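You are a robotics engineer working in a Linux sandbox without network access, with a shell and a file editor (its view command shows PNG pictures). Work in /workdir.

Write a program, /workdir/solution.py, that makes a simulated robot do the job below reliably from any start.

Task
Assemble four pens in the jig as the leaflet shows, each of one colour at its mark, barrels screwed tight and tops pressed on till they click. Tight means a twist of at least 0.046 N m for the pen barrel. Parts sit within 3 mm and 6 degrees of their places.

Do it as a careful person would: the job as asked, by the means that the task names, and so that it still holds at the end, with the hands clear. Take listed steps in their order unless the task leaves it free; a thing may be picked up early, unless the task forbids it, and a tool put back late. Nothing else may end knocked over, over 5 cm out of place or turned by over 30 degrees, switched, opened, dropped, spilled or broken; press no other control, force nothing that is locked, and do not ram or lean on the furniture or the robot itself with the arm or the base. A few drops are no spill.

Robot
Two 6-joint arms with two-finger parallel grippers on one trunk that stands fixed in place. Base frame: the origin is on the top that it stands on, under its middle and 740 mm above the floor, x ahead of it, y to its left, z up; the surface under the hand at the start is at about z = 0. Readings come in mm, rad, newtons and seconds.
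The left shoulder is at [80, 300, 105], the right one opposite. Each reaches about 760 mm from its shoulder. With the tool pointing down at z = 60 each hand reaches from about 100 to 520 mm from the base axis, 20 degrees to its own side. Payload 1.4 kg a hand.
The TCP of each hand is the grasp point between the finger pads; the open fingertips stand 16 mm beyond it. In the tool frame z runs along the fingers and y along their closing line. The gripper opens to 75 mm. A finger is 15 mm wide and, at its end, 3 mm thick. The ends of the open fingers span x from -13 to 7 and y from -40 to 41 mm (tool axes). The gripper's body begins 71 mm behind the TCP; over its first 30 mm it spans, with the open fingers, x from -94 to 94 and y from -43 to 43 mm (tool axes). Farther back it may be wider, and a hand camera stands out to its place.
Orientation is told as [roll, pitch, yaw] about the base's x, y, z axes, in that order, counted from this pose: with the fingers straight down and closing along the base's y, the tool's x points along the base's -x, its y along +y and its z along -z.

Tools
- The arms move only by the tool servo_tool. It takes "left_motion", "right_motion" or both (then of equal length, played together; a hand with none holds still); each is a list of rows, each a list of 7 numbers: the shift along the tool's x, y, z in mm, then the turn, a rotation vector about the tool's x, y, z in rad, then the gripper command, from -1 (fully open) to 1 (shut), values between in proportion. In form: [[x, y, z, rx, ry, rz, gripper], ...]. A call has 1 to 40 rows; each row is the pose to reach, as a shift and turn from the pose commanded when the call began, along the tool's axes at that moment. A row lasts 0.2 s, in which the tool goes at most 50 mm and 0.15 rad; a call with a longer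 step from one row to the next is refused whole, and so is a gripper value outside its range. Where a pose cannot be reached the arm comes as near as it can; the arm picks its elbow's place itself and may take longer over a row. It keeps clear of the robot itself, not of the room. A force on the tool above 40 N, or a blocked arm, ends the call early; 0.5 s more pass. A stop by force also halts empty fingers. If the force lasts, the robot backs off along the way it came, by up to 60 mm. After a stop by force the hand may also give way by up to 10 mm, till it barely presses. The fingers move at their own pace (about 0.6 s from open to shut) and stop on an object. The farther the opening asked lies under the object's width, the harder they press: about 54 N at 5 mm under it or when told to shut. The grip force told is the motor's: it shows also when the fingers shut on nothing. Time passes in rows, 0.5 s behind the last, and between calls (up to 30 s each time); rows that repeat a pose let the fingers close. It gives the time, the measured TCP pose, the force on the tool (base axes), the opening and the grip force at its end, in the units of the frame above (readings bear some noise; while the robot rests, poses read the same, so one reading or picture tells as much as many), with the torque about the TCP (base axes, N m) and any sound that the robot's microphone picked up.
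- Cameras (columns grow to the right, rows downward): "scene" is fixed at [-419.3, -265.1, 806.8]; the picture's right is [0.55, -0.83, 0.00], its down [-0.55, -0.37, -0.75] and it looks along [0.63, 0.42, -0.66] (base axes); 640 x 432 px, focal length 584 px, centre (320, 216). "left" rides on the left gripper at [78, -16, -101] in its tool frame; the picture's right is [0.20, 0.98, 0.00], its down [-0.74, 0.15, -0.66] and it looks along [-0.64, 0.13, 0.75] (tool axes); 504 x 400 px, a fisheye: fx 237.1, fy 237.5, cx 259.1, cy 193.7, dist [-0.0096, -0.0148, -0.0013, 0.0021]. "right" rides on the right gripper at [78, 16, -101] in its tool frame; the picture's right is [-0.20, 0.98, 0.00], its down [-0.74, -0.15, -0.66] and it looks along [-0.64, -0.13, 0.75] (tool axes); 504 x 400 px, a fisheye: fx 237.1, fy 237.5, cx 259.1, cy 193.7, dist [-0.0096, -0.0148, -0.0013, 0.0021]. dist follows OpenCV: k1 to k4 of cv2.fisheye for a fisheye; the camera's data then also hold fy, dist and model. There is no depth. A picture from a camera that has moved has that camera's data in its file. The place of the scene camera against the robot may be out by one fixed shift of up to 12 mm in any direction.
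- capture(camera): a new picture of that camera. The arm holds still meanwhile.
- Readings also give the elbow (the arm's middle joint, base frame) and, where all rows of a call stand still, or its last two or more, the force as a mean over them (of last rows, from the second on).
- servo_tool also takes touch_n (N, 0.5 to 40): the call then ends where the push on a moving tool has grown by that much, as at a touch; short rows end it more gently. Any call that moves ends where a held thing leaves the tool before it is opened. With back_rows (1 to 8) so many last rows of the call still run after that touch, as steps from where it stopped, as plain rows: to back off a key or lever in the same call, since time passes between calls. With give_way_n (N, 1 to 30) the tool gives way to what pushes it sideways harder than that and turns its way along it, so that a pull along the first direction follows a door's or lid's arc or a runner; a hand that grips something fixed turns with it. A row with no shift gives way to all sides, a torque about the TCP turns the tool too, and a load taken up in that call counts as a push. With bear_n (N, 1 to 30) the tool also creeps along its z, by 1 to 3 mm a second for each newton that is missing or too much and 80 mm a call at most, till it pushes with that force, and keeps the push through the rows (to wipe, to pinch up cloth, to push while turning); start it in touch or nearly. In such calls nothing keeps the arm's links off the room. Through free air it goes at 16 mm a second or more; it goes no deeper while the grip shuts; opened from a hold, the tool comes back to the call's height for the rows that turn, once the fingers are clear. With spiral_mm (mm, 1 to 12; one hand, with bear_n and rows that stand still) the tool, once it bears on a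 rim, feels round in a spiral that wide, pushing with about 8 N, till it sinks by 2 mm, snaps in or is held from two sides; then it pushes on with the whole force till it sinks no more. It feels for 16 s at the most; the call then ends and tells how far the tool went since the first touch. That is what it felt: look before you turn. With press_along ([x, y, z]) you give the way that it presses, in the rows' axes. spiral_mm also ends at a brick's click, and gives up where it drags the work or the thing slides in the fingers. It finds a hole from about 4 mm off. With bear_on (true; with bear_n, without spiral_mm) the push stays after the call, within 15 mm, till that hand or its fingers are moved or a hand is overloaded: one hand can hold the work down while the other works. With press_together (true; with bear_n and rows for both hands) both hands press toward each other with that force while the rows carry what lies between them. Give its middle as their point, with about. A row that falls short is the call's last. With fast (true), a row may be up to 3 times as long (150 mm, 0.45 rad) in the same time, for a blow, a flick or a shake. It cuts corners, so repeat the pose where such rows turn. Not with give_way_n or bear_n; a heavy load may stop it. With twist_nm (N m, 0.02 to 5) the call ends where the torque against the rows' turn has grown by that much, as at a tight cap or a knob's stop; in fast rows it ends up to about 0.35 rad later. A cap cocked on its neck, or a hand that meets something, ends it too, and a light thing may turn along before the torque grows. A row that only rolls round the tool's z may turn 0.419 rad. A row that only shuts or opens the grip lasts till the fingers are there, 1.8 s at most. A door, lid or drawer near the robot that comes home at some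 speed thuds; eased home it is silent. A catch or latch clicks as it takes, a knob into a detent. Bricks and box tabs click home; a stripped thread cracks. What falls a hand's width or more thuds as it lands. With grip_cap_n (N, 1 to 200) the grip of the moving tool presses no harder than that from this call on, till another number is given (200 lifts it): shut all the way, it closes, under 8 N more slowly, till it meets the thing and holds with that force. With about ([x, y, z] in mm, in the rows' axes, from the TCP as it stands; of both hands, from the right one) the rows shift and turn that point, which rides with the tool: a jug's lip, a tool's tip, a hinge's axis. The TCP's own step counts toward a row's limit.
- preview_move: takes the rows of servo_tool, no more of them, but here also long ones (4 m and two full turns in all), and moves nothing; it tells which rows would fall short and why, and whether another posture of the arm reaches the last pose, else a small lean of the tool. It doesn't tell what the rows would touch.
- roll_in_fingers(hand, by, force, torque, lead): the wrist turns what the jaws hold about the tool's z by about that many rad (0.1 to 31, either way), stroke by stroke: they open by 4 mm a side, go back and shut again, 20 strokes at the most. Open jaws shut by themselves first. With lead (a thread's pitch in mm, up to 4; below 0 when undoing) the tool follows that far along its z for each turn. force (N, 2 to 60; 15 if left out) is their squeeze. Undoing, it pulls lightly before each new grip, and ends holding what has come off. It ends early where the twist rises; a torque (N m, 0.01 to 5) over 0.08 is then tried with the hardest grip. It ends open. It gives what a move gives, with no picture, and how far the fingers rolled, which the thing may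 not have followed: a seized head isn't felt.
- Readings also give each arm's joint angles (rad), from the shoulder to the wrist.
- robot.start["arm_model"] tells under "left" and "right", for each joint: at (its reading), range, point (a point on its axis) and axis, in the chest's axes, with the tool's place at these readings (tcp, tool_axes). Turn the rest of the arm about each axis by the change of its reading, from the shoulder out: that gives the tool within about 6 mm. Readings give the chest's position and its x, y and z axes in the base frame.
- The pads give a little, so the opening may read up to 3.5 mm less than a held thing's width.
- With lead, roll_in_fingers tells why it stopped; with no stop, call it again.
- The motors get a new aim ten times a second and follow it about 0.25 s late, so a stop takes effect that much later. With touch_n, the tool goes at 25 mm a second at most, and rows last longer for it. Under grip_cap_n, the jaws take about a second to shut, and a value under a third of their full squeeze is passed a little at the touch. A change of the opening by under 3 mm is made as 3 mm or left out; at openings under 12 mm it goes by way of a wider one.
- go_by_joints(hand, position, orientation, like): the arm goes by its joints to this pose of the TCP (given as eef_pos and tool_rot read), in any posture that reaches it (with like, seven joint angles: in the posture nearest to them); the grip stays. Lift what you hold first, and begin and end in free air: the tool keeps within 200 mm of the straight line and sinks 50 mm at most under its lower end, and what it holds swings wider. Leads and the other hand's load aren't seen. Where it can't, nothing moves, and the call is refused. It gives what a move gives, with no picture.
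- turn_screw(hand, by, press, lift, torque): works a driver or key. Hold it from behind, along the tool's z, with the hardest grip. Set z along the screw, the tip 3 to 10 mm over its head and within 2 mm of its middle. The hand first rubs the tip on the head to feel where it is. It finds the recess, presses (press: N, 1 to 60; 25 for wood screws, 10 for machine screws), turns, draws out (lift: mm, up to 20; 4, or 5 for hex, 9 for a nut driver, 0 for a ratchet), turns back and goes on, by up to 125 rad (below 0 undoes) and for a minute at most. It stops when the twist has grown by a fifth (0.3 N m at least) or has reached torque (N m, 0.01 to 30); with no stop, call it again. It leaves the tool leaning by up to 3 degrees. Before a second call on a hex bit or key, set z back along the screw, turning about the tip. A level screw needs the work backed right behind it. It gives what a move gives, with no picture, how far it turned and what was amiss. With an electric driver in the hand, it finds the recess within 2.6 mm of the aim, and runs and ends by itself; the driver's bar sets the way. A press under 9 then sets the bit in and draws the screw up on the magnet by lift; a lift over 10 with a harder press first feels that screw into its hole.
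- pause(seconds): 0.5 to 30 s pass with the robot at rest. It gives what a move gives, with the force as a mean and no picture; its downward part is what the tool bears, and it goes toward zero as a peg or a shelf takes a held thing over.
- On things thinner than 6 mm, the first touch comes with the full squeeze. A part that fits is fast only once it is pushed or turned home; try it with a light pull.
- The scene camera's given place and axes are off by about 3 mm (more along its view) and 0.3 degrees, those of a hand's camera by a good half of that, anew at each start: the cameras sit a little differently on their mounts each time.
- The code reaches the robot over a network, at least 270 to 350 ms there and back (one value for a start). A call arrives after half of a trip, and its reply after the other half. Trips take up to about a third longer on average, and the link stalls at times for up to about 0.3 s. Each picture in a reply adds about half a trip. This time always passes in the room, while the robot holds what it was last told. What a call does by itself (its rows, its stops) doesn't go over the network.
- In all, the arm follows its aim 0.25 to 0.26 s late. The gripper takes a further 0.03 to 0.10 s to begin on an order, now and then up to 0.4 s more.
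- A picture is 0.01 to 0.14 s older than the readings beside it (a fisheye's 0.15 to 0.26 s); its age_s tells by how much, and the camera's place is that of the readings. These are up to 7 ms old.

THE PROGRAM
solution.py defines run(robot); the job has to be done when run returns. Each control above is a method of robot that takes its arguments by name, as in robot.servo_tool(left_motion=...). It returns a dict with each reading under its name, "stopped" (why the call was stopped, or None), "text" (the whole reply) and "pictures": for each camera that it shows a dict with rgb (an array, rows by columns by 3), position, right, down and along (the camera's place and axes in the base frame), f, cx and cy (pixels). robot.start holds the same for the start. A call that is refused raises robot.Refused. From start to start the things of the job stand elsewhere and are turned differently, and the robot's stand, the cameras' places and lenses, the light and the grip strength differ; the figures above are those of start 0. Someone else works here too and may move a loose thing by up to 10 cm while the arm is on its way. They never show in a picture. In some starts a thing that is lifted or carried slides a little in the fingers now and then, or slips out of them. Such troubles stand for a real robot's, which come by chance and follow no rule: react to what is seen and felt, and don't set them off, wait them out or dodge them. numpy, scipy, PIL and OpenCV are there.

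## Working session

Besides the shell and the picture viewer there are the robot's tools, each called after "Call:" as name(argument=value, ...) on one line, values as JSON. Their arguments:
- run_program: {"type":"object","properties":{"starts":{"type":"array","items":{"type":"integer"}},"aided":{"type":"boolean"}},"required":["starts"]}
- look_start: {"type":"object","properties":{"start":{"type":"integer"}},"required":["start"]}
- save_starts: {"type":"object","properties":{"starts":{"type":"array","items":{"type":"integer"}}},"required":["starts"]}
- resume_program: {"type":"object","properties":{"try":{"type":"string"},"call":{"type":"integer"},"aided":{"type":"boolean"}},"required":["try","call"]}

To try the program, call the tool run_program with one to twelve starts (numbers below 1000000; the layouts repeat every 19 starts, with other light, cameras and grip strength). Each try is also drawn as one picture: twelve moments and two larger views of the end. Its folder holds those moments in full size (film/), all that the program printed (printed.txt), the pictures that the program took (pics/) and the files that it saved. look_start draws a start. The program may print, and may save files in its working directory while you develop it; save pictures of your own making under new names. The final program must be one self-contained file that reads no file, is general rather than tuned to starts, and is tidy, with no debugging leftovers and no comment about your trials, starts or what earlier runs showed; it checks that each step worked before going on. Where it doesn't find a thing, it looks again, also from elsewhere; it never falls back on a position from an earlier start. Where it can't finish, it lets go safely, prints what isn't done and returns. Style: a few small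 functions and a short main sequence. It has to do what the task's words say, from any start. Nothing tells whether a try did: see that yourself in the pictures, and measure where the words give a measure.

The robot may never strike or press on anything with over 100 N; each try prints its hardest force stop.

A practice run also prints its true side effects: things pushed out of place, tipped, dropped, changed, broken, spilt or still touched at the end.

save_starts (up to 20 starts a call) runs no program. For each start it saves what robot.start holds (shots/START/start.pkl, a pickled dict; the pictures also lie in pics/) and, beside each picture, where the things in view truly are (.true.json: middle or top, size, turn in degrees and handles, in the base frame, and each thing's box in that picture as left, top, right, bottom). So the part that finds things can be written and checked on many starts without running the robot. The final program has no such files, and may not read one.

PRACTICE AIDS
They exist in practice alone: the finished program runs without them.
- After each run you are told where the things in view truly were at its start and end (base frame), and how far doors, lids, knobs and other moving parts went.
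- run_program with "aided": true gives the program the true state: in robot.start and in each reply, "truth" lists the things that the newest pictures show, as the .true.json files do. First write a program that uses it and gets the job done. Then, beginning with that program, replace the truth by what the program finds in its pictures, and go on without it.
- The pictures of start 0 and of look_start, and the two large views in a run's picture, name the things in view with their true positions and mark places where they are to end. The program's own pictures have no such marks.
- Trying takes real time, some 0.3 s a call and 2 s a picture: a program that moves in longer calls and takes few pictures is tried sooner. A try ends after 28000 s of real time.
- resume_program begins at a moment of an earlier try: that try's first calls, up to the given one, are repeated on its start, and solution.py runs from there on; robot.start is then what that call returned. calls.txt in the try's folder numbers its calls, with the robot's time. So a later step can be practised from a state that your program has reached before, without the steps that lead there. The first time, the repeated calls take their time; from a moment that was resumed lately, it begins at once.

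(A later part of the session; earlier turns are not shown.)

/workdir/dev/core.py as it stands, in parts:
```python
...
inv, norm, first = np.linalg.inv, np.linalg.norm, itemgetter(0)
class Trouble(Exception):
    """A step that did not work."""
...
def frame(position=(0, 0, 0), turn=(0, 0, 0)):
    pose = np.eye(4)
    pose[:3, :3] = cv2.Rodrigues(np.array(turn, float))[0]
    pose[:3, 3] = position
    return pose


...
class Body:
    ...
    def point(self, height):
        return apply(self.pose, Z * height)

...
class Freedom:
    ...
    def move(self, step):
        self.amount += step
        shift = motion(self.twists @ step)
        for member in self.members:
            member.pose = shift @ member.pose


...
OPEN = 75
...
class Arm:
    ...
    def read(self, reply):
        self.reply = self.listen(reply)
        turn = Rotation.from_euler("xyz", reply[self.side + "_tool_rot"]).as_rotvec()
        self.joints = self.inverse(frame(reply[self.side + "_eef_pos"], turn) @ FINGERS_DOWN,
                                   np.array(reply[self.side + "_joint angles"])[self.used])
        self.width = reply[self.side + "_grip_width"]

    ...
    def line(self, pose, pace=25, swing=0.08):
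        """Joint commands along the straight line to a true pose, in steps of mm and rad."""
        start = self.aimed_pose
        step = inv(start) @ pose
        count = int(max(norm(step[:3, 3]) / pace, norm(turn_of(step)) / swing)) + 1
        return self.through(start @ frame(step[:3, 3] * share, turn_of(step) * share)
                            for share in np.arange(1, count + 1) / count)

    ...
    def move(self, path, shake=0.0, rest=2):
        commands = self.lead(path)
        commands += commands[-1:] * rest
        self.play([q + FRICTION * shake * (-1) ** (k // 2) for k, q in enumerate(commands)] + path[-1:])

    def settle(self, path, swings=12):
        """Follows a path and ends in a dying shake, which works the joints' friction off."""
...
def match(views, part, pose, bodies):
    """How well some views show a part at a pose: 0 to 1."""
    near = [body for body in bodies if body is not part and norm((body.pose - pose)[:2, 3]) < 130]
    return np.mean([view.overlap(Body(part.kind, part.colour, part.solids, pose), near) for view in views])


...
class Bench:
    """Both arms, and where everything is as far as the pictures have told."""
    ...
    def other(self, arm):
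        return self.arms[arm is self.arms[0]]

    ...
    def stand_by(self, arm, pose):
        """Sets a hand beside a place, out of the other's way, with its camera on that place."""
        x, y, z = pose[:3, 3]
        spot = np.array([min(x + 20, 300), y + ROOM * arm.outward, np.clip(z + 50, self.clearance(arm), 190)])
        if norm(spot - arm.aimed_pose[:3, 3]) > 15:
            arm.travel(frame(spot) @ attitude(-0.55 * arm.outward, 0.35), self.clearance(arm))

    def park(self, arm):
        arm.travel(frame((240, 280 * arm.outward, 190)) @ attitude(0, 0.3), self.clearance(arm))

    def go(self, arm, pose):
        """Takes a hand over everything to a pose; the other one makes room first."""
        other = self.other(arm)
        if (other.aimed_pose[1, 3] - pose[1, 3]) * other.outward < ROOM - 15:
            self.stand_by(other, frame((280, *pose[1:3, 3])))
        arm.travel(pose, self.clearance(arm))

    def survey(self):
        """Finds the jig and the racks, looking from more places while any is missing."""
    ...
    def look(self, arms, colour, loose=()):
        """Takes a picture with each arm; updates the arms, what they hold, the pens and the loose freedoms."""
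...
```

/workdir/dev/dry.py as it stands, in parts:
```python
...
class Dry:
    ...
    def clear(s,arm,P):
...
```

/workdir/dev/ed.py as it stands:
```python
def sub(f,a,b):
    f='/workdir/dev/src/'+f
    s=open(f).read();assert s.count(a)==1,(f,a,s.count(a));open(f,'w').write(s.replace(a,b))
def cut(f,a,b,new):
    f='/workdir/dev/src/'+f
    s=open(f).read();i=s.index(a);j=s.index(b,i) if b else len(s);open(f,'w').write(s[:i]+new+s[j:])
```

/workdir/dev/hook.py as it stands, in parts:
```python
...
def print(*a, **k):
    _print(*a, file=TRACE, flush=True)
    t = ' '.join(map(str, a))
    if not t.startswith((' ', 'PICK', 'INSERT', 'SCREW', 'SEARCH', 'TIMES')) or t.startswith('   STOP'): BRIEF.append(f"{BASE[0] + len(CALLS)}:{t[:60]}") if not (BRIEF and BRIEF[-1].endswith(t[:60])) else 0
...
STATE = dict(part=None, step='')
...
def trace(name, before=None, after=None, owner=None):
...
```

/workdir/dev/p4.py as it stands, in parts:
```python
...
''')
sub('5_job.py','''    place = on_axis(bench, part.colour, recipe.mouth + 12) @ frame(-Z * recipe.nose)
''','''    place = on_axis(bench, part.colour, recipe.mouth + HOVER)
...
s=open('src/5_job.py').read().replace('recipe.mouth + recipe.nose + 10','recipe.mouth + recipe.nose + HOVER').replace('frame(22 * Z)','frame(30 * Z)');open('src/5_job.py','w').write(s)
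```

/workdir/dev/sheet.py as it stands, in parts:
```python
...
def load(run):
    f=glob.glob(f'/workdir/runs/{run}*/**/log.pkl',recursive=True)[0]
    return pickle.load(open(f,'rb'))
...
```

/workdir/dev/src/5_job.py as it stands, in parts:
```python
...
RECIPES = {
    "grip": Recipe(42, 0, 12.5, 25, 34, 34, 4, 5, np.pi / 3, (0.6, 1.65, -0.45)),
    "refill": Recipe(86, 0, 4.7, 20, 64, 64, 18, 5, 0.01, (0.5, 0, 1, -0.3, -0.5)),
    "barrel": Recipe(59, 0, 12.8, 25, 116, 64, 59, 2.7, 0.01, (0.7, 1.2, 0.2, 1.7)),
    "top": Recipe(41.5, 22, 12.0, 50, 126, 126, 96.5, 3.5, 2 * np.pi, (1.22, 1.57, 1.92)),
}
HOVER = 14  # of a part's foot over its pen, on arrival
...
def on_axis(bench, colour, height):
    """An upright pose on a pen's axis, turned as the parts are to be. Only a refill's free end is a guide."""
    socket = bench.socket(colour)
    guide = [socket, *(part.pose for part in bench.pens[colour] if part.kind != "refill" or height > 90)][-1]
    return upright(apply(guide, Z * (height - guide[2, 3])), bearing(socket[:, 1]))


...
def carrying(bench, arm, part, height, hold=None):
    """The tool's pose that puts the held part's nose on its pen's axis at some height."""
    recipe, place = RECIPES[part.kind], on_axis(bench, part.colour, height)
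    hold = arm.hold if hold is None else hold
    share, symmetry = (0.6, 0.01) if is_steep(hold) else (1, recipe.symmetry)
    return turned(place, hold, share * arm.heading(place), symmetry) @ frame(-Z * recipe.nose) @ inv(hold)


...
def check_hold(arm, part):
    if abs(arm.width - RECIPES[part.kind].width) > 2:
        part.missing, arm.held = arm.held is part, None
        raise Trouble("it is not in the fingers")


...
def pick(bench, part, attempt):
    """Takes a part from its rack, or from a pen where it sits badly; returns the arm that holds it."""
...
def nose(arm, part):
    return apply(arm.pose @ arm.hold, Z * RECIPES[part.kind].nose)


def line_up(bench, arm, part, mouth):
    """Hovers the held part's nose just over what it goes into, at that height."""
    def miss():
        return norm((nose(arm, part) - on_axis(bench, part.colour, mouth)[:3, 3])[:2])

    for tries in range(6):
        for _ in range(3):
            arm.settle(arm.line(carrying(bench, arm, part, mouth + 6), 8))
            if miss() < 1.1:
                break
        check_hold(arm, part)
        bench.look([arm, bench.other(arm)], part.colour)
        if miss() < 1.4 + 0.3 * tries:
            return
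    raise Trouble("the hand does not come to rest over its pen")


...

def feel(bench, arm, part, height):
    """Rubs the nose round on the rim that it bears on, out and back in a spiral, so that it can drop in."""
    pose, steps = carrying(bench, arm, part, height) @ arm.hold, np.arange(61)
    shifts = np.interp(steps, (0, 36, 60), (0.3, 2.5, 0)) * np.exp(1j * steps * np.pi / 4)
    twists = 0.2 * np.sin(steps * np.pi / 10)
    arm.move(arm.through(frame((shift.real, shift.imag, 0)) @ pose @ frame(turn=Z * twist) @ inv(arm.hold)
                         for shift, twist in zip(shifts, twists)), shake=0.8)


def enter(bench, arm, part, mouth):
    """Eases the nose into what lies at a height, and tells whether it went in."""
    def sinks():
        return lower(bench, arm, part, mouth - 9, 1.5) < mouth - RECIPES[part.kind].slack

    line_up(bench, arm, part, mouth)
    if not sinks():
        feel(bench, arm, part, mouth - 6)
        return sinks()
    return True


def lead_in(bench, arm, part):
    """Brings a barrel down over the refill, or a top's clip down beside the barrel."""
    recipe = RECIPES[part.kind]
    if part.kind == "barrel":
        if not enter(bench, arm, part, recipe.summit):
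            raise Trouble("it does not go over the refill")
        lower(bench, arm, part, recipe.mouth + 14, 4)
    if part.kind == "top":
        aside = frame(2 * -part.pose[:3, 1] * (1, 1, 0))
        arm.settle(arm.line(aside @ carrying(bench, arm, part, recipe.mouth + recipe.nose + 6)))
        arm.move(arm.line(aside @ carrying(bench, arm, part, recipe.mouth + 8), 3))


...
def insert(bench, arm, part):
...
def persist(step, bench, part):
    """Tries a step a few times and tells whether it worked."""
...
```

View /tmp/ep.png

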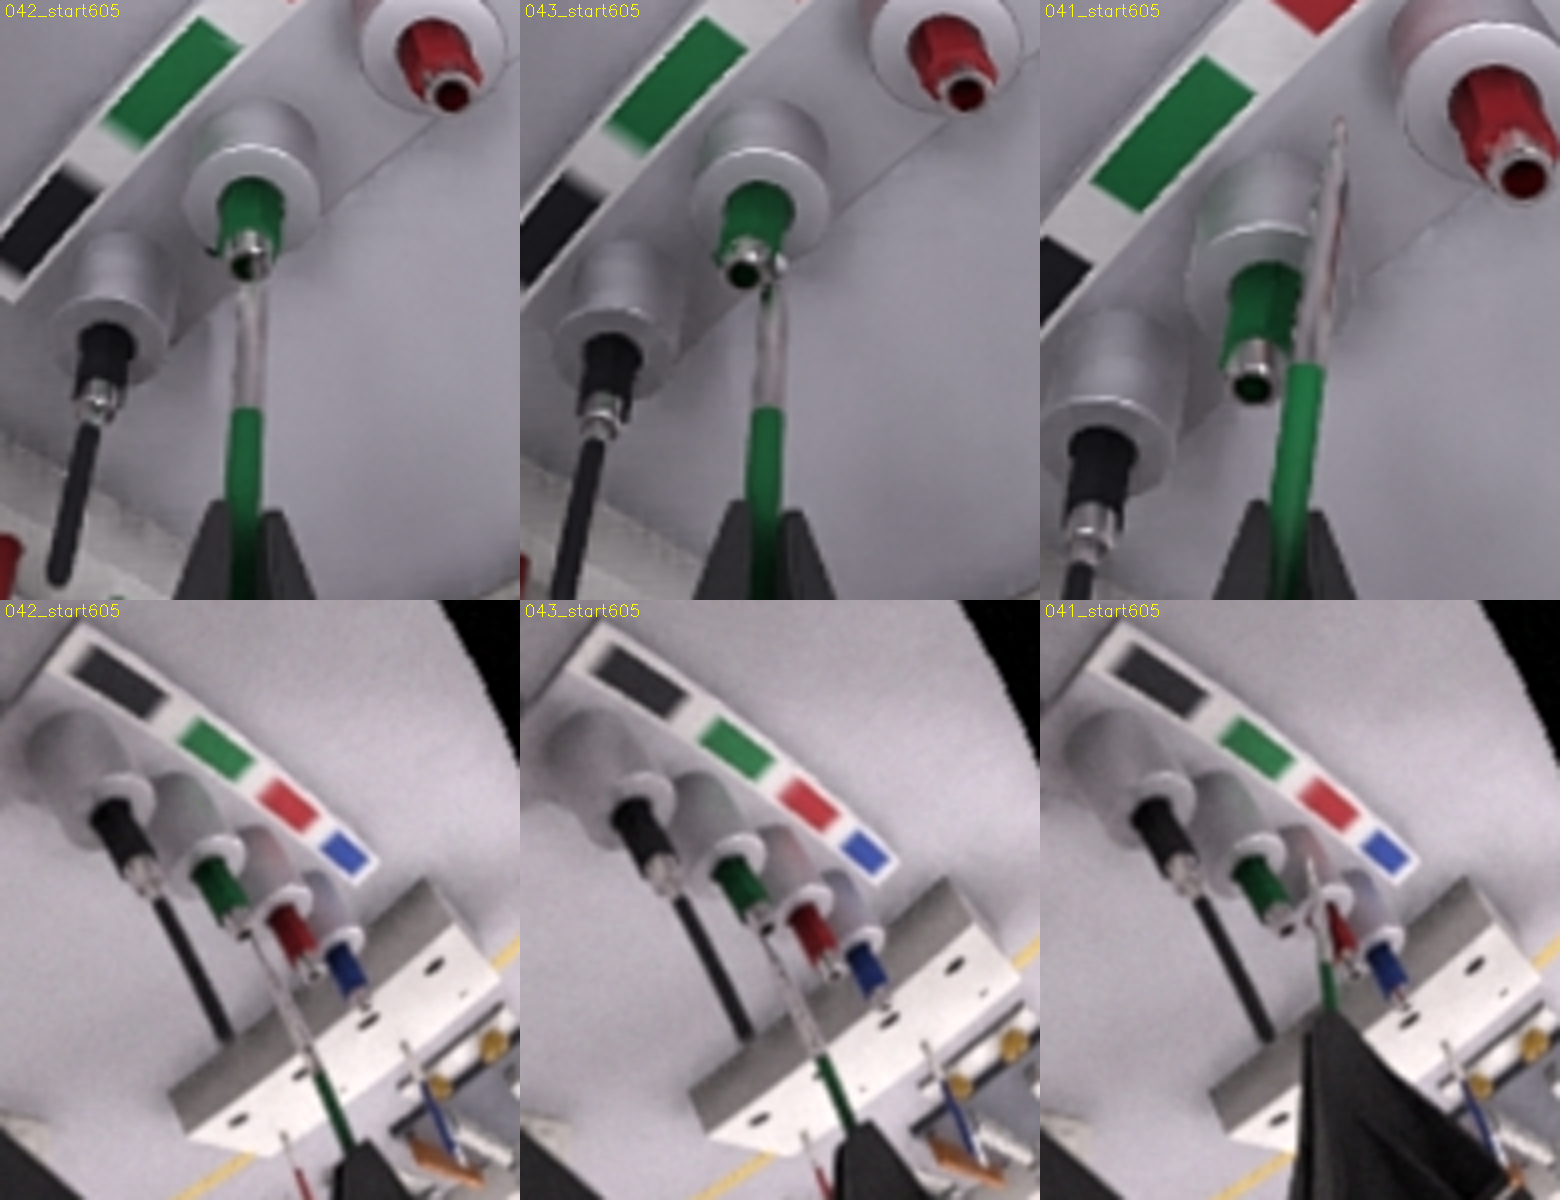

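```bash
cd /workdir; python3 - <<'EOF'
import glob,re,collections
tot=collections.Counter(); ev=[]
for f in sorted(glob.glob('/workdir/runs/0*/trace.txt')):
    run=f.split('/')[-2]
    if int(run[:3])<15: continue
    blocks=re.split(r'\n(?=INSERT|PICK|SCREW|SEARCH)',open(f).read())
    for b in blocks:
        m=re.match(r'INSERT (\w+) (\w+)',b)
        if m and 'lower' in b:
            tot[m[2]]+=1
            if 'FEEL' in b:
                tot[m[2]+' feel']+=1
                if m[2]=='refill': ev.append((run,b))
print(tot)
for run,b in ev:
    print('==',run,b.split('\n')[0])
    for l in b.split('\n')[1:]:
        if l.startswith(('  look','  lower','  FEEL')) or not l.startswith(' '): print(l[:235])
EOF
```

```text
Counter({'grip': 396, 'refill': 351, 'barrel': 344, 'top': 265, 'barrel feel': 182, 'top feel': 6, 'refill feel': 6, 'grip feel': 1})
== 020_start28 INSERT green refill call 159 robot 442.8 real 518
  look 32 call 166 sup 59/1313 miss [-7.58  1.68 16.94] lean [0.   0.01] hold [ 0.72 -0.23  0.2 ] [-0.08 -0.  ] pen [-0.01  0.5 ] foot 80.9 TRUE ([223.0, -6.0, 131.0], -123.0, 1, [81.0, 180.0])
  look 33 call 169 sup 61/1281 miss [ 0.32 -1.45  7.77] lean [-0.    0.01] hold [ 0.67 -0.17  0.49] [-0.07 -0.  ] pen [0.21 1.05] foot 71.8 TRUE ([230.0, -8.0, 121.0], -123.0, 1, [72.0, 170.0])
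  look 34 call 172 sup 58/1296 miss [0.7  0.56 4.55] lean [-0. -0.] hold [ 0.66 -0.15  0.82] [-0.07 -0.  ] pen [0.14 0.63] foot 68.5 TRUE ([231.0, -7.0, 119.0], -123.0, 1, [70.0, 168.0])
  lower 55 got 62.2 off [-0.85  2.96] F [-0.5, 0.5, 3.1] w 4.7
  lower 64 got 65.5 off [0.6  1.01] F [-4.3, 8.5, -5.7] w 4.7
  FEEL [228.14 -12.52  10.84] A
  lower 55 got 30.3 off [-0.21 -3.51] F [0.0, 0.9, -0.9] w 4.7
  lower 32 got 12.1 off [-0.27 -3.83] F [2.3, -4.3, 5.3] w 4.7
  lower 14 got 10.4 off [-0.34 -4.29] F [-0.6, 1.1, 9.6] w 4.7
  look 35 call 182 sup 108/1263 miss [-85.15 201.89  74.8 ] foot 18.0 lean [ 0.03 -0.04] off [-27.  -2.   1.   7. -60.  -7.] sock [ 1.33 -1.29] TRUE ([231.0, -10.0, 67.0], -123.0, 5, [18.0, 116.0])
== 021_start128 INSERT green refill call 164 robot 478.1 real 603
  look 36 call 171 sup 61/1414 miss [ 1.66  0.71 11.27] lean [ 0.   -0.01] hold [-0.09 -0.18 -0.9 ] [-0.16 -0.  ] pen [0.11 0.59] foot 75.3
  look 37 call 174 sup 59/1372 miss [0.33 0.31 3.7 ] lean [ 0.01 -0.01] hold [-0.02 -0.17 -1.16] [-0.16 -0.  ] pen [0.06 0.7 ] foot 67.7
  lower 55 got 62.8 off [-1.45  2.44] F [0.8, -1.1, 3.1] w 4.6
  FEEL [235.88  -4.35  57.96]
  lower 55 got 54.0 off [-1.61  0.48] F [2.6, -3.6, 1.7] w 4.6
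  lower 32 got 28.8 off [-1.1   0.53] F [1.8, -3.8, 0.4] w 4.6
  lower 14 got 17.1 off [-0.67  0.22] F [-0.7, 1.0, 1.1] w 4.6
  look 38 call 184 sup 127/1387 miss [-83.49 204.41  74.2 ] foot 18.0 lean [ 0.   -0.01] off [  5.   1. -11. -31.   6.  28.] sock [-0.   -0.44]
== 022_start108 INSERT green refill call 204 robot 587.0 real 471
  look 48 call 211 sup 62/1422 miss [ 4.08  3.71 11.22] lean [-0.01 -0.01] hold [ 0.11 -0.25  0.99] [-0.06 -0.  ] pen [-0.42  0.7 ] foot 75.2 TRUE ([233.0, 45.0, 125.0], -118.0, 2, [76.0, 174.0])
  look 49 call 215 sup 61/1402 miss [0.31 1.23 5.93] lean [ 0.01 -0.01] hold [-0.07 -0.22  1.02] [-0.07 -0.  ] pen [-0.52  0.56] foot 69.9 TRUE ([230.0, 42.0, 120.0], -118.0, 2, [71.0, 169.0])
  lower 55 got 62.8 off [-1.31  2.66] F [1.1, -1.8, 6.2] w 4.6
  FEEL [227.89  42.79  58.06]
  lower 55 got 56.5 off [-0.87 -1.16] F [2.3, -3.1, 3.3] w 4.6
  lower 32 got 29.1 off [-2.14  0.26] F [-0.1, 0.7, -3.0] w 4.6
  lower 14 got 17.1 off [-1.71 -0.21] F [0.0, 0.3, 2.2] w 4.6
  look 50 call 225 sup 125/1374 miss [ 1.69  1.77 29.08] foot 18.0 lean [0.02 0.  ] off [ 9. 12. -1. 20. 62. 33.] sock [0.65 0.11] TRUE ([231.0, 42.0, 67.0], -118.0, 2, [18.0, 116.0])
== 026_start384 INSERT black refill call 148 robot 458.4 real 535
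  look 33 call 156 sup 40/930 miss [-2.88 -0.11  4.83] lean [ 0.02 -0.01] hold [ 0.97 -0.31  0.75] [-0.39 -0.  ] pen [0.43 0.51] foot 68.8
  look 34 call 161 sup 37/929 miss [0.24 1.11 5.54] lean [ 0.   -0.01] hold [ 0.42 -0.35  0.87] [-0.4 -0. ] pen [0.43 0.34] foot 69.5
  lower 55 got 61.9 off [-0.9   2.11] F [1.4, -3.3, 5.5] w 4.6
  FEEL [ 290.17 -108.82   62.05]
  lower 55 got 58.2 off [-1.01  0.29] F [2.1, -4.4, 3.0] w 4.6
  lower 32 got 28.1 off [-1.85  1.  ] F [-0.1, -1.1, -0.9] w 4.6
  lower 14 got 16.1 off [-0.62  0.86] F [0.2, -0.8, 0.8] w 4.6
  look 35 call 171 sup 116/1007 miss [-86.24 201.4   61.47] foot 18.0 lean [-0.04  0.01] off [ 26.  25. -28. -31.   8.  40.] sock [-1.59  0.26]
== 026_start384 INSERT green refill call 179 robot 560.0 real 619
  look 38 call 186 sup 61/1258 miss [-1.21 -1.98 11.58] lean [0.01 0.02] hold [ 0.71 -0.24  1.22] [-0.23 -0.01] pen [0.63 1.16] foot 75.6
  look 39 call 189 sup 61/1272 miss [-1.17  0.15  7.55] lean [0. 0.] hold [ 0.69 -0.21  1.2 ] [-0.23 -0.  ] pen [0.41 0.95] foot 71.5
  lower 55 got 62.6 off [-2.15  1.97] F [-1.0, 3.1, 0.9] w 4.6
  FEEL [288.97 -50.35  58.57]
  lower 55 got 51.0 off [-1.21  2.28] F [1.9, -1.5, -0.3] w 4.6
  lower 32 got 27.6 off [-0.9   1.22] F [1.9, -2.2, 0.1] w 4.6
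  lower 14 got 16.9 off [-0.53  1.4 ] F [-1.6, 2.2, 0.0] w 4.6
  look 40 call 199 sup 122/1336 miss [-89.68 200.46  76.58] foot 18.0 lean [-0.   -0.02] off [ 24.  17. -20. -35.  11.  34.] sock [ 0.13 -0.55]
== 026_start392 INSERT black refill call 150 robot 460.9 real 634
  look 33 call 158 sup 57/1048 miss [-7.92  4.69  8.48] lean [ 0.03 -0.04] hold [-0.23 -0.3  -0.04] [-0.3  -0.01] pen [-0.01  0.59] foot 72.5
  look 34 call 161 sup 54/1048 miss [-0.06  1.22  6.13] lean [ 0.   -0.01] hold [-0.54 -0.19  0.21] [-0.3  -0.01] pen [ 0.64 -0.16] foot 70.1
  lower 55 got 62.8 off [-2.01  3.52] F [0.6, -1.7, 5.3] w 4.6
  FEEL [282.99 -67.45  54.58]
  lower 55 got 50.6 off [-1.26  2.29] F [1.0, -0.2, 0.0] w 4.6
  lower 32 got 26.6 off [-1.63  2.37] F [1.3, -2.2, -1.0] w 4.6
  lower 14 got 16.7 off [-1.13  1.09] F [-1.6, 1.6, -0.5] w 4.6
  look 35 call 171 sup 122/1134 miss [-85.57 206.54  62.5 ] foot 18.0 lean [-0.02  0.03] off [-31.   5.  -2.  19.  -1.  22.] sock [-0.73  1.44]
```

```bash
cd /workdir; cat > /tmp/drift.py <<'EOF'
import glob,re,collections,pickle,sys,numpy as np
np.set_printoptions(precision=2,suppress=True)
D=collections.defaultdict(list)
lo,hi=int(sys.argv[1]),int(sys.argv[2])
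def vec(s): return np.array([float(x) for x in s.split()])
for f in sorted(glob.glob('/workdir/runs/0*/trace.txt')):
    run=f.split('/')[-2]
    if not lo<=int(run[:3])<=hi: continue
    try: L=pickle.load(open(f.replace('trace.txt','log.pkl'),'rb'))['log']
    except Exception: continue
    for b in re.split(r'\n(?=INSERT|PICK|SCREW|SEARCH)',open(f).read()):
        m=re.match(r'INSERT (\w+) (\w+)',b)
        if not m: continue
        last=None
        for l in b.split('\n'):
            if k:=re.match(r'  look (\d+) .* miss \[([^\]]*)\] lean',l): last=(int(k[1]),vec(k[2]))
            k=re.match(r'  lower (\S+) got (\S+) off \[([^\]]*)\]',l)
            if k and last:
                e=L[last[0]]; a=[a for a in e['arms'] if a['held']==f'{m[1]} {m[2]}']
                if a and -a[0]['hold'][2,2]>np.cos(0.88):
                    p=[x[3] for x in e['bodies'] if x[1]==m[2] and x[2]==m[1]][0][:2,3]
                    r=p-a[0]['pivots'][0,:2]; R=np.linalg.norm(r); r/=R; T=np.array([r,[-r[1],r[0]]])
                    D[m[2],k[1],a[0]['side']].append(np.r_[R,T@last[1][:2],T@vec(k[3]),float(k[2]),last[1][2]])
                last=None
for key,v in sorted(D.items()):
    v=np.array(v)
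    if len(v)<15: continue
    print(key,len(v))
    for a,b in ((0,280),(280,340),(340,400),(400,600)):
        w=v[(v[:,0]>=a)&(v[:,0]<b)]
        if len(w)>3: print('   R',a,b,len(w),'hover',w[:,1:3].mean(0),w[:,1:3].std(0),'after',w[:,3:5].mean(0),w[:,3:5].std(0),'max',np.sort(np.linalg.norm(w[:,3:5],axis=1))[-3:],'z',w[:,5:].mean(0))
EOF
python3 /tmp/drift.py 20 39
```

```text
('barrel', '107', 'left') 23
   R 0 280 18 hover [-1.36 -0.03] [1.72 1.18] after [-0.34 -0.12] [0.55 0.67] max [1.23 1.43 1.67] z [106.82  58.13]
   R 280 340 5 hover [-0.8   0.58] [0.37 1.14] after [-0.19 -0.16] [0.75 0.3 ] max [0.52 0.55 1.63] z [106.5   58.42]
('barrel', '107', 'right') 158
   R 0 280 11 hover [1.65 1.35] [1.02 1.26] after [ 0.06 -0.18] [0.7  0.38] max [1.19 1.28 1.4 ] z [106.41  57.69]
   R 280 340 53 hover [0.28 0.01] [1.25 1.69] after [-0.25 -0.15] [0.54 0.56] max [1.42 1.5  1.79] z [105.81  57.74]
   R 340 400 50 hover [-0.01 -0.76] [1.27 1.61] after [-0.44 -0.01] [0.68 0.53] max [1.89 2.   2.18] z [104.57  57.66]
   R 400 600 44 hover [ 1.17 -0.52] [2.12 1.6 ] after [-0.63  0.12] [0.77 0.64] max [1.94 2.25 2.75] z [103.52  57.26]
('barrel', '55', 'left') 37
   R 0 280 27 hover [-0.28  0.02] [0.52 0.63] after [ 0.95 -0.36] [1.07 0.49] max [2.75 2.98 3.72] z [62.03  5.91]
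   R 280 340 10 hover [-0.37  0.25] [0.4  0.43] after [ 0.58 -0.34] [0.99 0.47] max [1.78 1.84 2.14] z [61.01  6.31]
('barrel', '55', 'right') 179
   R 0 280 14 hover [0.22 0.1 ] [0.48 0.7 ] after [0.46 0.17] [0.42 0.64] max [1.2  1.25 1.38] z [62.91  5.88]
   R 280 340 63 hover [ 0.24 -0.16] [0.66 0.52] after [ 0.14 -0.08] [0.72 0.36] max [1.54 1.55 1.69] z [62.25  5.77]
   R 340 400 55 hover [ 0.09 -0.35] [0.61 0.53] after [ 0.34 -0.02] [0.64 0.41] max [1.58 1.76 1.94] z [62.51  5.5 ]
   R 400 600 47 hover [ 0.25 -0.24] [0.57 0.51] after [0.68 0.03] [1.   0.54] max [2.11 2.96 4.25] z [62.96  5.58]
('grip', '25', 'left') 234
   R 0 280 54 hover [-0.35  0.21] [0.48 0.69] after [-0.28  0.27] [0.73 0.71] max [1.8  1.86 1.99] z [24.91  5.56]
   R 280 340 71 hover [-0.38  0.45] [0.47 0.55] after [-0.29  0.21] [0.73 0.54] max [1.74 1.94 1.98] z [24.9  5.6]
   R 340 400 67 hover [-0.41  0.28] [0.56 0.52] after [-0.49  0.09] [0.91 0.53] max [2.14 2.37 2.52] z [23.82  5.52]
   R 400 600 42 hover [-0.35  0.39] [0.51 0.61] after [-0.73 -0.03] [0.89 0.54] max [2.33 2.34 2.71] z [22.52  5.07]
('refill', '55', 'left') 206
   R 0 280 47 hover [-0.42  0.04] [0.59 0.65] after [-0.11 -0.04] [0.66 0.57] max [1.49 1.53 1.87] z [54.33  5.53]
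   R 280 340 64 hover [-0.4   0.14] [0.59 0.54] after [-0.52 -0.01] [0.75 0.5 ] max [2.23 2.55 2.97] z [53.49  5.54]
   R 340 400 59 hover [-0.35  0.22] [0.54 0.64] after [-0.59 -0.05] [0.82 0.54] max [2.21 2.84 3.08] z [52.65  5.59]
   R 400 600 36 hover [-0.46  0.21] [0.58 0.62] after [-0.87 -0.02] [0.99 0.61] max [2.29 2.92 4.05] z [52.41  5.53]
('top', '117', 'left') 22
   R 0 280 20 hover [0.11 0.11] [0.5  0.74] after [ 1.42 -0.18] [1.13 0.57] max [2.97 3.42 3.7 ] z [119.61   5.43]
('top', '117', 'right') 152
   R 0 280 12 hover [-0.15 -0.51] [0.39 0.61] after [-0.49 -0.14] [0.91 0.62] max [1.49 1.56 2.89] z [120.45   5.85]
   R 280 340 50 hover [-0.3  -0.51] [0.5 0.5] after [ 0.06 -0.16] [0.77 0.51] max [1.7  1.77 2.28] z [119.62   5.95]
   R 340 400 49 hover [-0.57 -0.48] [0.59 0.56] after [-0.07  0.15] [0.9  0.48] max [1.78 1.94 1.99] z [119.15   5.74]
   R 400 600 41 hover [-0.29 -0.62] [0.58 0.53] after [0.12 0.07] [1.04 0.46] max [1.97 2.05 2.16] z [119.4    6.51]
```

```bash
cd /workdir/dev; cat > /tmp/fix.py <<'EOF'
import sys; sys.path.insert(0,'/workdir/dev')
from ed import *
cut('5_job.py','def line_up(bench','def feel(bench','''def miss(bench, arm, part, height):
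    """How far the held part's nose is beside its pen's axis at a height."""
    return (nose(arm, part) - on_axis(bench, part.colour, height)[:3, 3]) * (1, 1, 0)


def line_up(bench, arm, part, mouth):
    """Hovers the held part's nose just over what it goes into, at that height."""
    for tries in range(6):
        for _ in range(3):
            arm.settle(arm.line(carrying(bench, arm, part, mouth + 6), 8))
            if norm(miss(bench, arm, part, mouth)) < 1.1:
                break
        check_hold(arm, part)
        bench.look([arm, bench.other(arm)], part.colour)
        if norm(miss(bench, arm, part, mouth)) < 1.4 + 0.3 * tries:
            return
    raise Trouble("the hand does not come to rest over its pen")


def lower(bench, arm, part, height, pace, aside=(0, 0, 0), **manner):
    """Moves the nose along the pen's axis toward a height; returns the height that it gets to."""
    arm.move(arm.line(frame(aside) @ carrying(bench, arm, part, height), pace), **manner)
    check_hold(arm, part)
    return nose(arm, part)[2]


''')
cut('5_job.py','def enter(bench','def lead_in(bench','''def enter(bench, arm, part, mouth):
    """Eases the nose into what lies at a height, and tells whether it went in.

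    A refill's point could slide off the narrow rim if rubbed on it, so it comes down anew, aimed against its drift."""
    def sinks(aside=(0, 0, 0)):
        return lower(bench, arm, part, mouth - 9, 1.5, aside) < mouth - RECIPES[part.kind].slack

    line_up(bench, arm, part, mouth)
    sunk, drift = sinks(), miss(bench, arm, part, mouth)
    if part.kind == "refill" and (not sunk or norm(drift) > 3.5):
        lower(bench, arm, part, mouth + 7, 3)
        line_up(bench, arm, part, mouth)
        return sinks(-drift / 2) and norm(miss(bench, arm, part, mouth)) < 3.5
    if not sunk:
        feel(bench, arm, part, mouth - 6)
    return sunk or sinks()


''')
EOF
python3 /tmp/fix.py
cat > exp_rim.py <<'EOF'
PUSH = []
_lower = lower
def lower(bench, arm, part, height, pace, aside=(0, 0, 0), **manner):
    if PUSH and part.kind == 'refill' and height == 55:
        aside = PUSH.pop(); print('  PUSH', aside)
    r = _lower(bench, arm, part, height, pace, aside, **manner)
    if part.kind == 'refill' and height == 55: STEPS.append(f'{r:.0f}/{norm(miss(bench, arm, part, 64)):.1f}')
    return r
STEPS = []
def experiment(robot):
    rng = np.random.default_rng(int(abs(robot.start['left_eef_pos'][0]) * 1000))
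    bench = Bench(robot); bench.survey()
    for colour in ('black', 'green'): persist(add, bench, bench.part('grip', colour))
    for colour in ('black', 'green'):
        part = bench.part('refill', colour); arm = pick(bench, part, 0); rc = RECIPES['refill']
        bench.go(arm, carrying(bench, arm, part, rc.summit + HOVER))
        bench.stand_by(bench.other(arm), on_axis(bench, colour, rc.summit))
        STATE.update(part=part, step='insert'); bench.look([arm, bench.other(arm)], colour)
        for k in range(4):
            a = rng.uniform(0, 2 * np.pi); PUSH.append(rng.uniform(2.8, 4.2) * np.array([np.cos(a), np.sin(a), 0])); STEPS.clear()
            ok = enter(bench, arm, part, 64)
            T = robot.capture(camera=arm.side)['truth']
            t = min((t for t in T if 'refill' in t['name']), key=lambda t: norm(np.array(t['centre']) - part.point(49)))
            g = min((t for t in T if 'grip' in t['name']), key=lambda t: norm((np.array(t['centre']) - part.point(0))[:2]))
            print('T' if ok else 'F', *STEPS, f"d{norm(np.subtract(t['centre'], g['centre'])[:2]):.0f} t{t['tilt']},{g['tilt']}")
            lower(bench, arm, part, 74, 3)
        print('OK' if persist(add, bench, part) else 'FAILED')
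    for arm in bench.arms:
        arm.opening = OPEN; bench.park(arm)
_run = experiment
EOF
python3 build.py hook.py exp_rim.py; awk 'length>120' src/*.py
```

```text
(no output)
```

Call:
run_program(starts=[605,603,611,602,601,6], aided=true)

```text
start 605: the program ran to its end; ended at 708 s after 243 calls; force stops 0; side effects: none; picture: runs/044_start605/film.png
truly, at the start (base frame, mm): pen grip middle [355.0, 155.0, 33.0], turned -90.0 degrees; ink refill middle [304.0, 214.0, 52.0], turned -90.0 degrees; pen grip middle [255.0, 155.0, 33.0], turned -80.0 degrees; ink refill middle [404.0, 214.0, 52.0], turned -90.0 degrees; pen grip middle [405.0, 155.0, 33.0], turned -70.0 degrees; ink refill middle [254.0, 214.0, 52.0], turned -90.0 degrees; pen grip middle [305.0, 155.0, 33.0], turned -60.0 degrees; ink refill middle [354.0, 214.0, 52.0], turned -90.0 degrees; pen barrel middle [405.0, -210.0, 38.0], turned -90.0 degrees; pen top middle [255.0, -282.0, 42.0], turned -90.0 degrees; pen barrel middle [305.0, -210.0, 38.0], turned -90.0 degrees; pen top middle [355.0, -282.0, 42.0], turned -90.0 degrees; pen barrel middle [355.0, -210.0, 38.0], turned -90.0 degrees; pen top middle [305.0, -282.0, 42.0], turned -90.0 degrees; pen barrel middle [255.0, -210.0, 38.0], turned -90.0 degrees; pen top middle [405.0, -282.0, 42.0], turned -90.0 degrees
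truly, at the end (base frame, mm): pen grip middle [355.0, 155.0, 33.0], turned -90.0 degrees; pen grip middle [255.0, 155.0, 33.0], turned -80.0 degrees; ink refill middle [404.0, 214.0, 52.0], turned -90.0 degrees; pen grip middle [280.0, -58.0, 34.0], turned -90.0 degrees; ink refill middle [280.0, -59.0, 67.0], turned -120.0 degrees; pen grip middle [280.0, -114.0, 34.0], turned -90.0 degrees; ink refill middle [279.0, -113.0, 67.0], turned -123.0 degrees; pen barrel middle [405.0, -210.0, 38.0], turned -90.0 degrees; pen top middle [255.0, -282.0, 42.0], turned -90.0 degrees; pen barrel middle [305.0, -210.0, 38.0], turned -90.0 degrees; pen top middle [355.0, -282.0, 42.0], turned -90.0 degrees; pen barrel middle [355.0, -210.0, 38.0], turned -90.0 degrees; pen top middle [305.0, -282.0, 42.0], turned -90.0 degrees; pen barrel middle [255.0, -210.0, 38.0], turned -90.0 degrees; pen top middle [405.0, -282.0, 42.0], turned -90.0 degrees; large thumb nut middle [270.0, 380.0, 16.0], turned 90.0 degrees
108:T 48/2.6 d1 t0,1; 118:T 52/2.3 d0 t1,3; 132:T 50/4.0 49/0.5 d2 t1,3; 144:T 49/1.0 d3 t1,4; 167:OK; 195:T 50/2.3 d3 t2,2; 201:T 51/3.4 d2 t2,4; 215:T 50/4.5 50/0.7 d1 t2,2; 221:T 48/3.3 d3 t2,3; 240:OK | real 550

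start 603: the program ran to its end; ended at 722 s after 242 calls; force stops 0; side effects: none; picture: runs/044_start603/film.png
truly, at the start (base frame, mm): pen grip middle [305.0, 205.0, 33.0], turned -90.0 degrees; ink refill middle [254.0, 264.0, 52.0], turned -90.0 degrees; pen grip middle [205.0, 205.0, 33.0], turned -80.0 degrees; ink refill middle [354.0, 264.0, 52.0], turned -90.0 degrees; pen grip middle [355.0, 205.0, 33.0], turned -70.0 degrees; ink refill middle [204.0, 264.0, 52.0], turned -90.0 degrees; pen grip middle [255.0, 205.0, 33.0], turned -60.0 degrees; ink refill middle [304.0, 264.0, 52.0], turned -90.0 degrees; pen barrel middle [355.0, -160.0, 38.0], turned -90.0 degrees; pen top middle [205.0, -232.0, 42.0], turned -90.0 degrees; pen barrel middle [255.0, -160.0, 38.0], turned -90.0 degrees; pen top middle [305.0, -232.0, 42.0], turned -90.0 degrees; pen barrel middle [305.0, -160.0, 38.0], turned -90.0 degrees; pen top middle [255.0, -232.0, 42.0], turned -90.0 degrees; pen barrel middle [205.0, -160.0, 38.0], turned -90.0 degrees; pen top middle [355.0, -232.0, 42.0], turned -90.0 degrees
truly, at the end (base frame, mm): pen grip middle [305.0, 205.0, 33.0], turned -90.0 degrees; ink refill middle [254.0, 264.0, 52.0], turned -90.0 degrees; pen grip middle [205.0, 205.0, 33.0], turned -80.0 degrees; ink refill middle [354.0, 264.0, 52.0], turned -90.0 degrees; pen grip middle [230.0, -8.0, 34.0], turned -90.0 degrees; ink refill middle [231.0, -8.0, 67.0], turned -150.0 degrees; pen grip middle [230.0, -64.0, 34.0], turned -90.0 degrees; ink refill middle [229.0, -63.0, 67.0], turned -127.0 degrees; pen barrel middle [355.0, -160.0, 38.0], turned -90.0 degrees; pen top middle [205.0, -232.0, 42.0], turned -90.0 degrees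; pen barrel middle [255.0, -160.0, 38.0], turned -90.0 degrees; pen top middle [305.0, -232.0, 42.0], turned -90.0 degrees; pen barrel middle [305.0, -160.0, 38.0], turned -90.0 degrees; pen top middle [255.0, -232.0, 42.0], turned -90.0 degrees; pen barrel middle [205.0, -160.0, 38.0], turned -90.0 degrees; pen top middle [355.0, -232.0, 42.0], turned -90.0 degrees
96:T 52/5.5 52/0.6 d1 t2,3; 105:T 54/2.3 d3 t2,4; 122:T 52/4.9 51/0.6 d3 t1,3; 139:T 51/4.4 53/0.6 d3 t2,3; 156:OK; 189:T 52/3.6 53/0.6 d1 t1,3; 205:T 54/3.9 54/1.8 d1 t0,3; 211:T 55/3.3 d4 t0,2; 222:T 51/4.0 52/2.3 d2 t1,2; 238:OK | real 546

start 611: the program ran to its end; ended at 615 s after 212 calls; force stops 0; side effects: none; picture: runs/044_start611/film.png
truly, at the start (base frame, mm): pen grip middle [255.0, 205.0, 33.0], turned -90.0 degrees; ink refill middle [204.0, 264.0, 52.0], turned -90.0 degrees; pen grip middle [155.0, 205.0, 33.0], turned -80.0 degrees; ink refill middle [304.0, 264.0, 52.0], turned -90.0 degrees; pen grip middle [305.0, 205.0, 33.0], turned -70.0 degrees; ink refill middle [154.0, 264.0, 52.0], turned -90.0 degrees; pen grip middle [205.0, 205.0, 33.0], turned -60.0 degrees; ink refill middle [254.0, 264.0, 52.0], turned -90.0 degrees; pen barrel middle [305.0, -160.0, 38.0], turned -90.0 degrees; pen top middle [155.0, -232.0, 42.0], turned -90.0 degrees; pen barrel middle [205.0, -160.0, 38.0], turned -90.0 degrees; pen top middle [255.0, -232.0, 42.0], turned -90.0 degrees; pen barrel middle [255.0, -160.0, 38.0], turned -90.0 degrees; pen top middle [205.0, -232.0, 42.0], turned -90.0 degrees; pen barrel middle [155.0, -160.0, 38.0], turned -90.0 degrees; pen top middle [305.0, -232.0, 42.0], turned -90.0 degrees
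truly, at the end (base frame, mm): pen grip middle [255.0, 205.0, 33.0], turned -90.0 degrees; ink refill middle [204.0, 264.0, 52.0], turned -90.0 degrees; pen grip middle [155.0, 205.0, 33.0], turned -80.0 degrees; ink refill middle [304.0, 264.0, 52.0], turned -90.0 degrees; pen grip middle [180.0, -8.0, 34.0], turned -90.0 degrees; ink refill middle [179.0, -7.0, 67.0], turned -157.0 degrees; pen grip middle [180.0, -64.0, 34.0], turned -30.0 degrees; ink refill middle [181.0, -62.0, 67.0], turned -132.0 degrees; pen barrel middle [305.0, -160.0, 38.0], turned -90.0 degrees; pen top middle [155.0, -232.0, 42.0], turned -90.0 degrees; pen barrel middle [205.0, -160.0, 38.0], turned -90.0 degrees; pen top middle [255.0, -232.0, 42.0], turned -90.0 degrees; pen barrel middle [255.0, -160.0, 38.0], turned -90.0 degrees; pen top middle [205.0, -232.0, 42.0], turned -90.0 degrees; pen barrel middle [155.0, -160.0, 38.0], turned -90.0 degrees; pen top middle [305.0, -232.0, 42.0], turned -90.0 degrees
105:T 53/1.7 d1 t1,1; 115:T 51/3.0 d1 t0,1; 121:T 49/3.3 d2 t0,1; 127:T 50/2.6 d3 t1,3; 144:OK; 170:T 52/1.4 d2 t1,0; 178:T 52/2.6 d1 t1,2; 187:T 53/3.5 d3 t1,3; 193:T 53/2.9 d2 t0,2; 209:OK | real 464

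start 602: the program ran to its end; ended at 616 s after 226 calls; force stops 0; side effects: none; picture: runs/044_start602/film.png
truly, at the start (base frame, mm): pen grip middle [305.0, 255.0, 33.0], turned -90.0 degrees; ink refill middle [254.0, 314.0, 52.0], turned -90.0 degrees; pen grip middle [205.0, 255.0, 33.0], turned -80.0 degrees; ink refill middle [354.0, 314.0, 52.0], turned -90.0 degrees; pen grip middle [355.0, 255.0, 33.0], turned -70.0 degrees; ink refill middle [204.0, 314.0, 52.0], turned -90.0 degrees; pen grip middle [255.0, 255.0, 33.0], turned -60.0 degrees; ink refill middle [304.0, 314.0, 52.0], turned -90.0 degrees; pen barrel middle [355.0, -110.0, 38.0], turned -90.0 degrees; pen barrel middle [255.0, -110.0, 38.0], turned -90.0 degrees; pen top middle [305.0, -182.0, 42.0], turned -90.0 degrees; pen barrel middle [305.0, -110.0, 38.0], turned -90.0 degrees; pen top middle [255.0, -182.0, 42.0], turned -90.0 degrees; pen barrel middle [205.0, -110.0, 38.0], turned -90.0 degrees; pen top middle [355.0, -182.0, 42.0], turned -90.0 degrees; leaflet middle [525.0, 137.0, 133.0], turned -93.0 degrees
truly, at the end (base frame, mm): pen grip middle [305.0, 255.0, 33.0], turned -90.0 degrees; ink refill middle [254.0, 314.0, 52.0], turned -90.0 degrees; pen grip middle [205.0, 255.0, 33.0], turned -80.0 degrees; ink refill middle [354.0, 314.0, 52.0], turned -90.0 degrees; pen grip middle [230.0, 42.0, 34.0], turned -90.0 degrees; ink refill middle [231.0, 41.0, 67.0], turned -119.0 degrees; pen grip middle [230.0, -14.0, 34.0], turned -90.0 degrees; ink refill middle [230.0, -13.0, 67.0], turned -117.0 degrees; pen barrel middle [355.0, -110.0, 38.0], turned -90.0 degrees; pen top middle [205.0, -182.0, 42.0], turned -90.0 degrees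; pen barrel middle [255.0, -110.0, 38.0], turned -90.0 degrees; pen top middle [305.0, -182.0, 42.0], turned -90.0 degrees; pen barrel middle [305.0, -110.0, 38.0], turned -90.0 degrees; pen top middle [255.0, -182.0, 42.0], turned -90.0 degrees; pen barrel middle [205.0, -110.0, 38.0], turned -90.0 degrees; pen top middle [355.0, -182.0, 42.0], turned -90.0 degrees
111:T 52/3.7 53/2.2 d1 t0,2; 117:T 54/3.2 d2 t0,1; 123:T 53/2.3 d3 t0,2; 129:T 52/2.4 d4 t0,4; 148:OK; 179:T 56/4.2 53/2.5 d1 t1,1; 190:T 53/3.5 53/1.7 d1 t1,0; 196:T 55/2.9 d3 t1,2; 207:T 53/3.5 53/1.9 d1 t0,2; 223:OK | real 489

start 601: the program ran to its end; ended at 722 s after 240 calls; force stops 0; side effects: none; picture: runs/044_start601/film.png
truly, at the start (base frame, mm): pen grip middle [355.0, 205.0, 33.0], turned -90.0 degrees; ink refill middle [304.0, 264.0, 52.0], turned -90.0 degrees; pen grip middle [255.0, 205.0, 33.0], turned -80.0 degrees; ink refill middle [404.0, 264.0, 52.0], turned -90.0 degrees; pen grip middle [405.0, 205.0, 33.0], turned -70.0 degrees; ink refill middle [254.0, 264.0, 52.0], turned -90.0 degrees; pen grip middle [305.0, 205.0, 33.0], turned -60.0 degrees; ink refill middle [354.0, 264.0, 52.0], turned -90.0 degrees; pen barrel middle [405.0, -160.0, 38.0], turned -90.0 degrees; pen top middle [255.0, -232.0, 42.0], turned -90.0 degrees; pen barrel middle [305.0, -160.0, 38.0], turned -90.0 degrees; pen top middle [355.0, -232.0, 42.0], turned -90.0 degrees; pen barrel middle [355.0, -160.0, 38.0], turned -90.0 degrees; pen top middle [305.0, -232.0, 42.0], turned -90.0 degrees; pen barrel middle [255.0, -160.0, 38.0], turned -90.0 degrees; pen top middle [405.0, -232.0, 42.0], turned -90.0 degrees
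truly, at the end (base frame, mm): pen grip middle [355.0, 205.0, 33.0], turned -90.0 degrees; ink refill middle [304.0, 264.0, 52.0], turned -90.0 degrees; pen grip middle [255.0, 205.0, 33.0], turned -80.0 degrees; ink refill middle [404.0, 264.0, 52.0], turned -90.0 degrees; pen grip middle [280.0, -8.0, 34.0], turned -90.0 degrees; ink refill middle [279.0, -8.0, 67.0], turned -119.0 degrees; pen grip middle [280.0, -64.0, 34.0], turned -90.0 degrees; ink refill middle [280.0, -62.0, 67.0], turned -123.0 degrees; pen barrel middle [405.0, -160.0, 38.0], turned -90.0 degrees; pen top middle [255.0, -232.0, 42.0], turned -90.0 degrees; pen barrel middle [305.0, -160.0, 38.0], turned -90.0 degrees; pen top middle [355.0, -232.0, 42.0], turned -90.0 degrees; pen barrel middle [355.0, -160.0, 38.0], turned -90.0 degrees; pen top middle [305.0, -232.0, 42.0], turned -90.0 degrees; pen barrel middle [255.0, -160.0, 38.0], turned -90.0 degrees; pen top middle [405.0, -232.0, 42.0], turned -90.0 degrees
107:T 52/3.4 d3 t1,3; 121:T 62/5.0 51/2.1 d1 t1,0; 129:T 57/3.3 d4 t1,3; 143:T 51/1.7 d2 t1,3; 159:OK; 188:T 57/3.3 d2 t0,0; 195:T 54/2.3 d3 t0,2; 208:T 60/3.8 51/1.3 d1 t2,1; 219:T 53/1.9 d2 t1,1; 236:OK | real 550

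start 6: the program ran to its end; ended at 710 s after 248 calls; force stops 0; side effects: none; picture: runs/044_start6/film.png
truly, at the start (base frame, mm): pen grip middle [355.0, 305.0, 33.0], turned -90.0 degrees; ink refill middle [304.0, 364.0, 52.0], turned -90.0 degrees; pen grip middle [255.0, 305.0, 33.0], turned -80.0 degrees; ink refill middle [404.0, 364.0, 52.0], turned -90.0 degrees; pen grip middle [405.0, 305.0, 33.0], turned -70.0 degrees; ink refill middle [254.0, 364.0, 52.0], turned -90.0 degrees; pen grip middle [305.0, 305.0, 33.0], turned -60.0 degrees; ink refill middle [354.0, 364.0, 52.0], turned -90.0 degrees; pen barrel middle [405.0, -60.0, 38.0], turned -90.0 degrees; pen top middle [255.0, -132.0, 42.0], turned -90.0 degrees; pen barrel middle [305.0, -60.0, 38.0], turned -90.0 degrees; pen top middle [355.0, -132.0, 42.0], turned -90.0 degrees; pen barrel middle [355.0, -60.0, 38.0], turned -90.0 degrees; pen top middle [305.0, -132.0, 42.0], turned -90.0 degrees; pen barrel middle [255.0, -60.0, 38.0], turned -90.0 degrees; pen top middle [405.0, -132.0, 42.0], turned -90.0 degrees
truly, at the end (base frame, mm): pen grip middle [355.0, 305.0, 33.0], turned -90.0 degrees; pen grip middle [255.0, 305.0, 33.0], turned -80.0 degrees; ink refill middle [404.0, 364.0, 52.0], turned -90.0 degrees; pen grip middle [280.0, 92.0, 34.0], turned -91.0 degrees; ink refill middle [279.0, 92.0, 67.0], turned -112.0 degrees; pen grip middle [280.0, 36.0, 34.0], turned -90.0 degrees; ink refill middle [279.0, 38.0, 67.0], turned -116.0 degrees; pen barrel middle [405.0, -60.0, 38.0], turned -90.0 degrees; pen top middle [255.0, -132.0, 42.0], turned -90.0 degrees; pen barrel middle [305.0, -60.0, 38.0], turned -90.0 degrees; pen top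 middle [355.0, -132.0, 42.0], turned -90.0 degrees; pen barrel middle [355.0, -60.0, 38.0], turned -90.0 degrees; pen top middle [305.0, -132.0, 42.0], turned -90.0 degrees; pen barrel middle [255.0, -60.0, 38.0], turned -90.0 degrees; pen top middle [405.0, -132.0, 42.0], turned -90.0 degrees; large thumb nut middle [270.0, 530.0, 16.0], turned 90.0 degrees
114:T 56/4.5 53/1.8 d1 t0,1; 120:T 54/3.2 d4 t0,4; 134:T 58/4.1 53/1.6 d1 t0,2; 152:T 52/3.7 52/2.2 d1 t0,2; 168:OK; 199:T 54/4.2 53/1.6 d0 t0,3; 213:T 54/4.5 55/2.3 d2 t0,1; 222:T 54/3.4 d3 t0,1; 228:T 52/3.3 d4 t0,4; 244:OK | real 607
```

```bash
cd /workdir/dev; cp solution_040.py /workdir/solution.py
```

```text
(no output)
```

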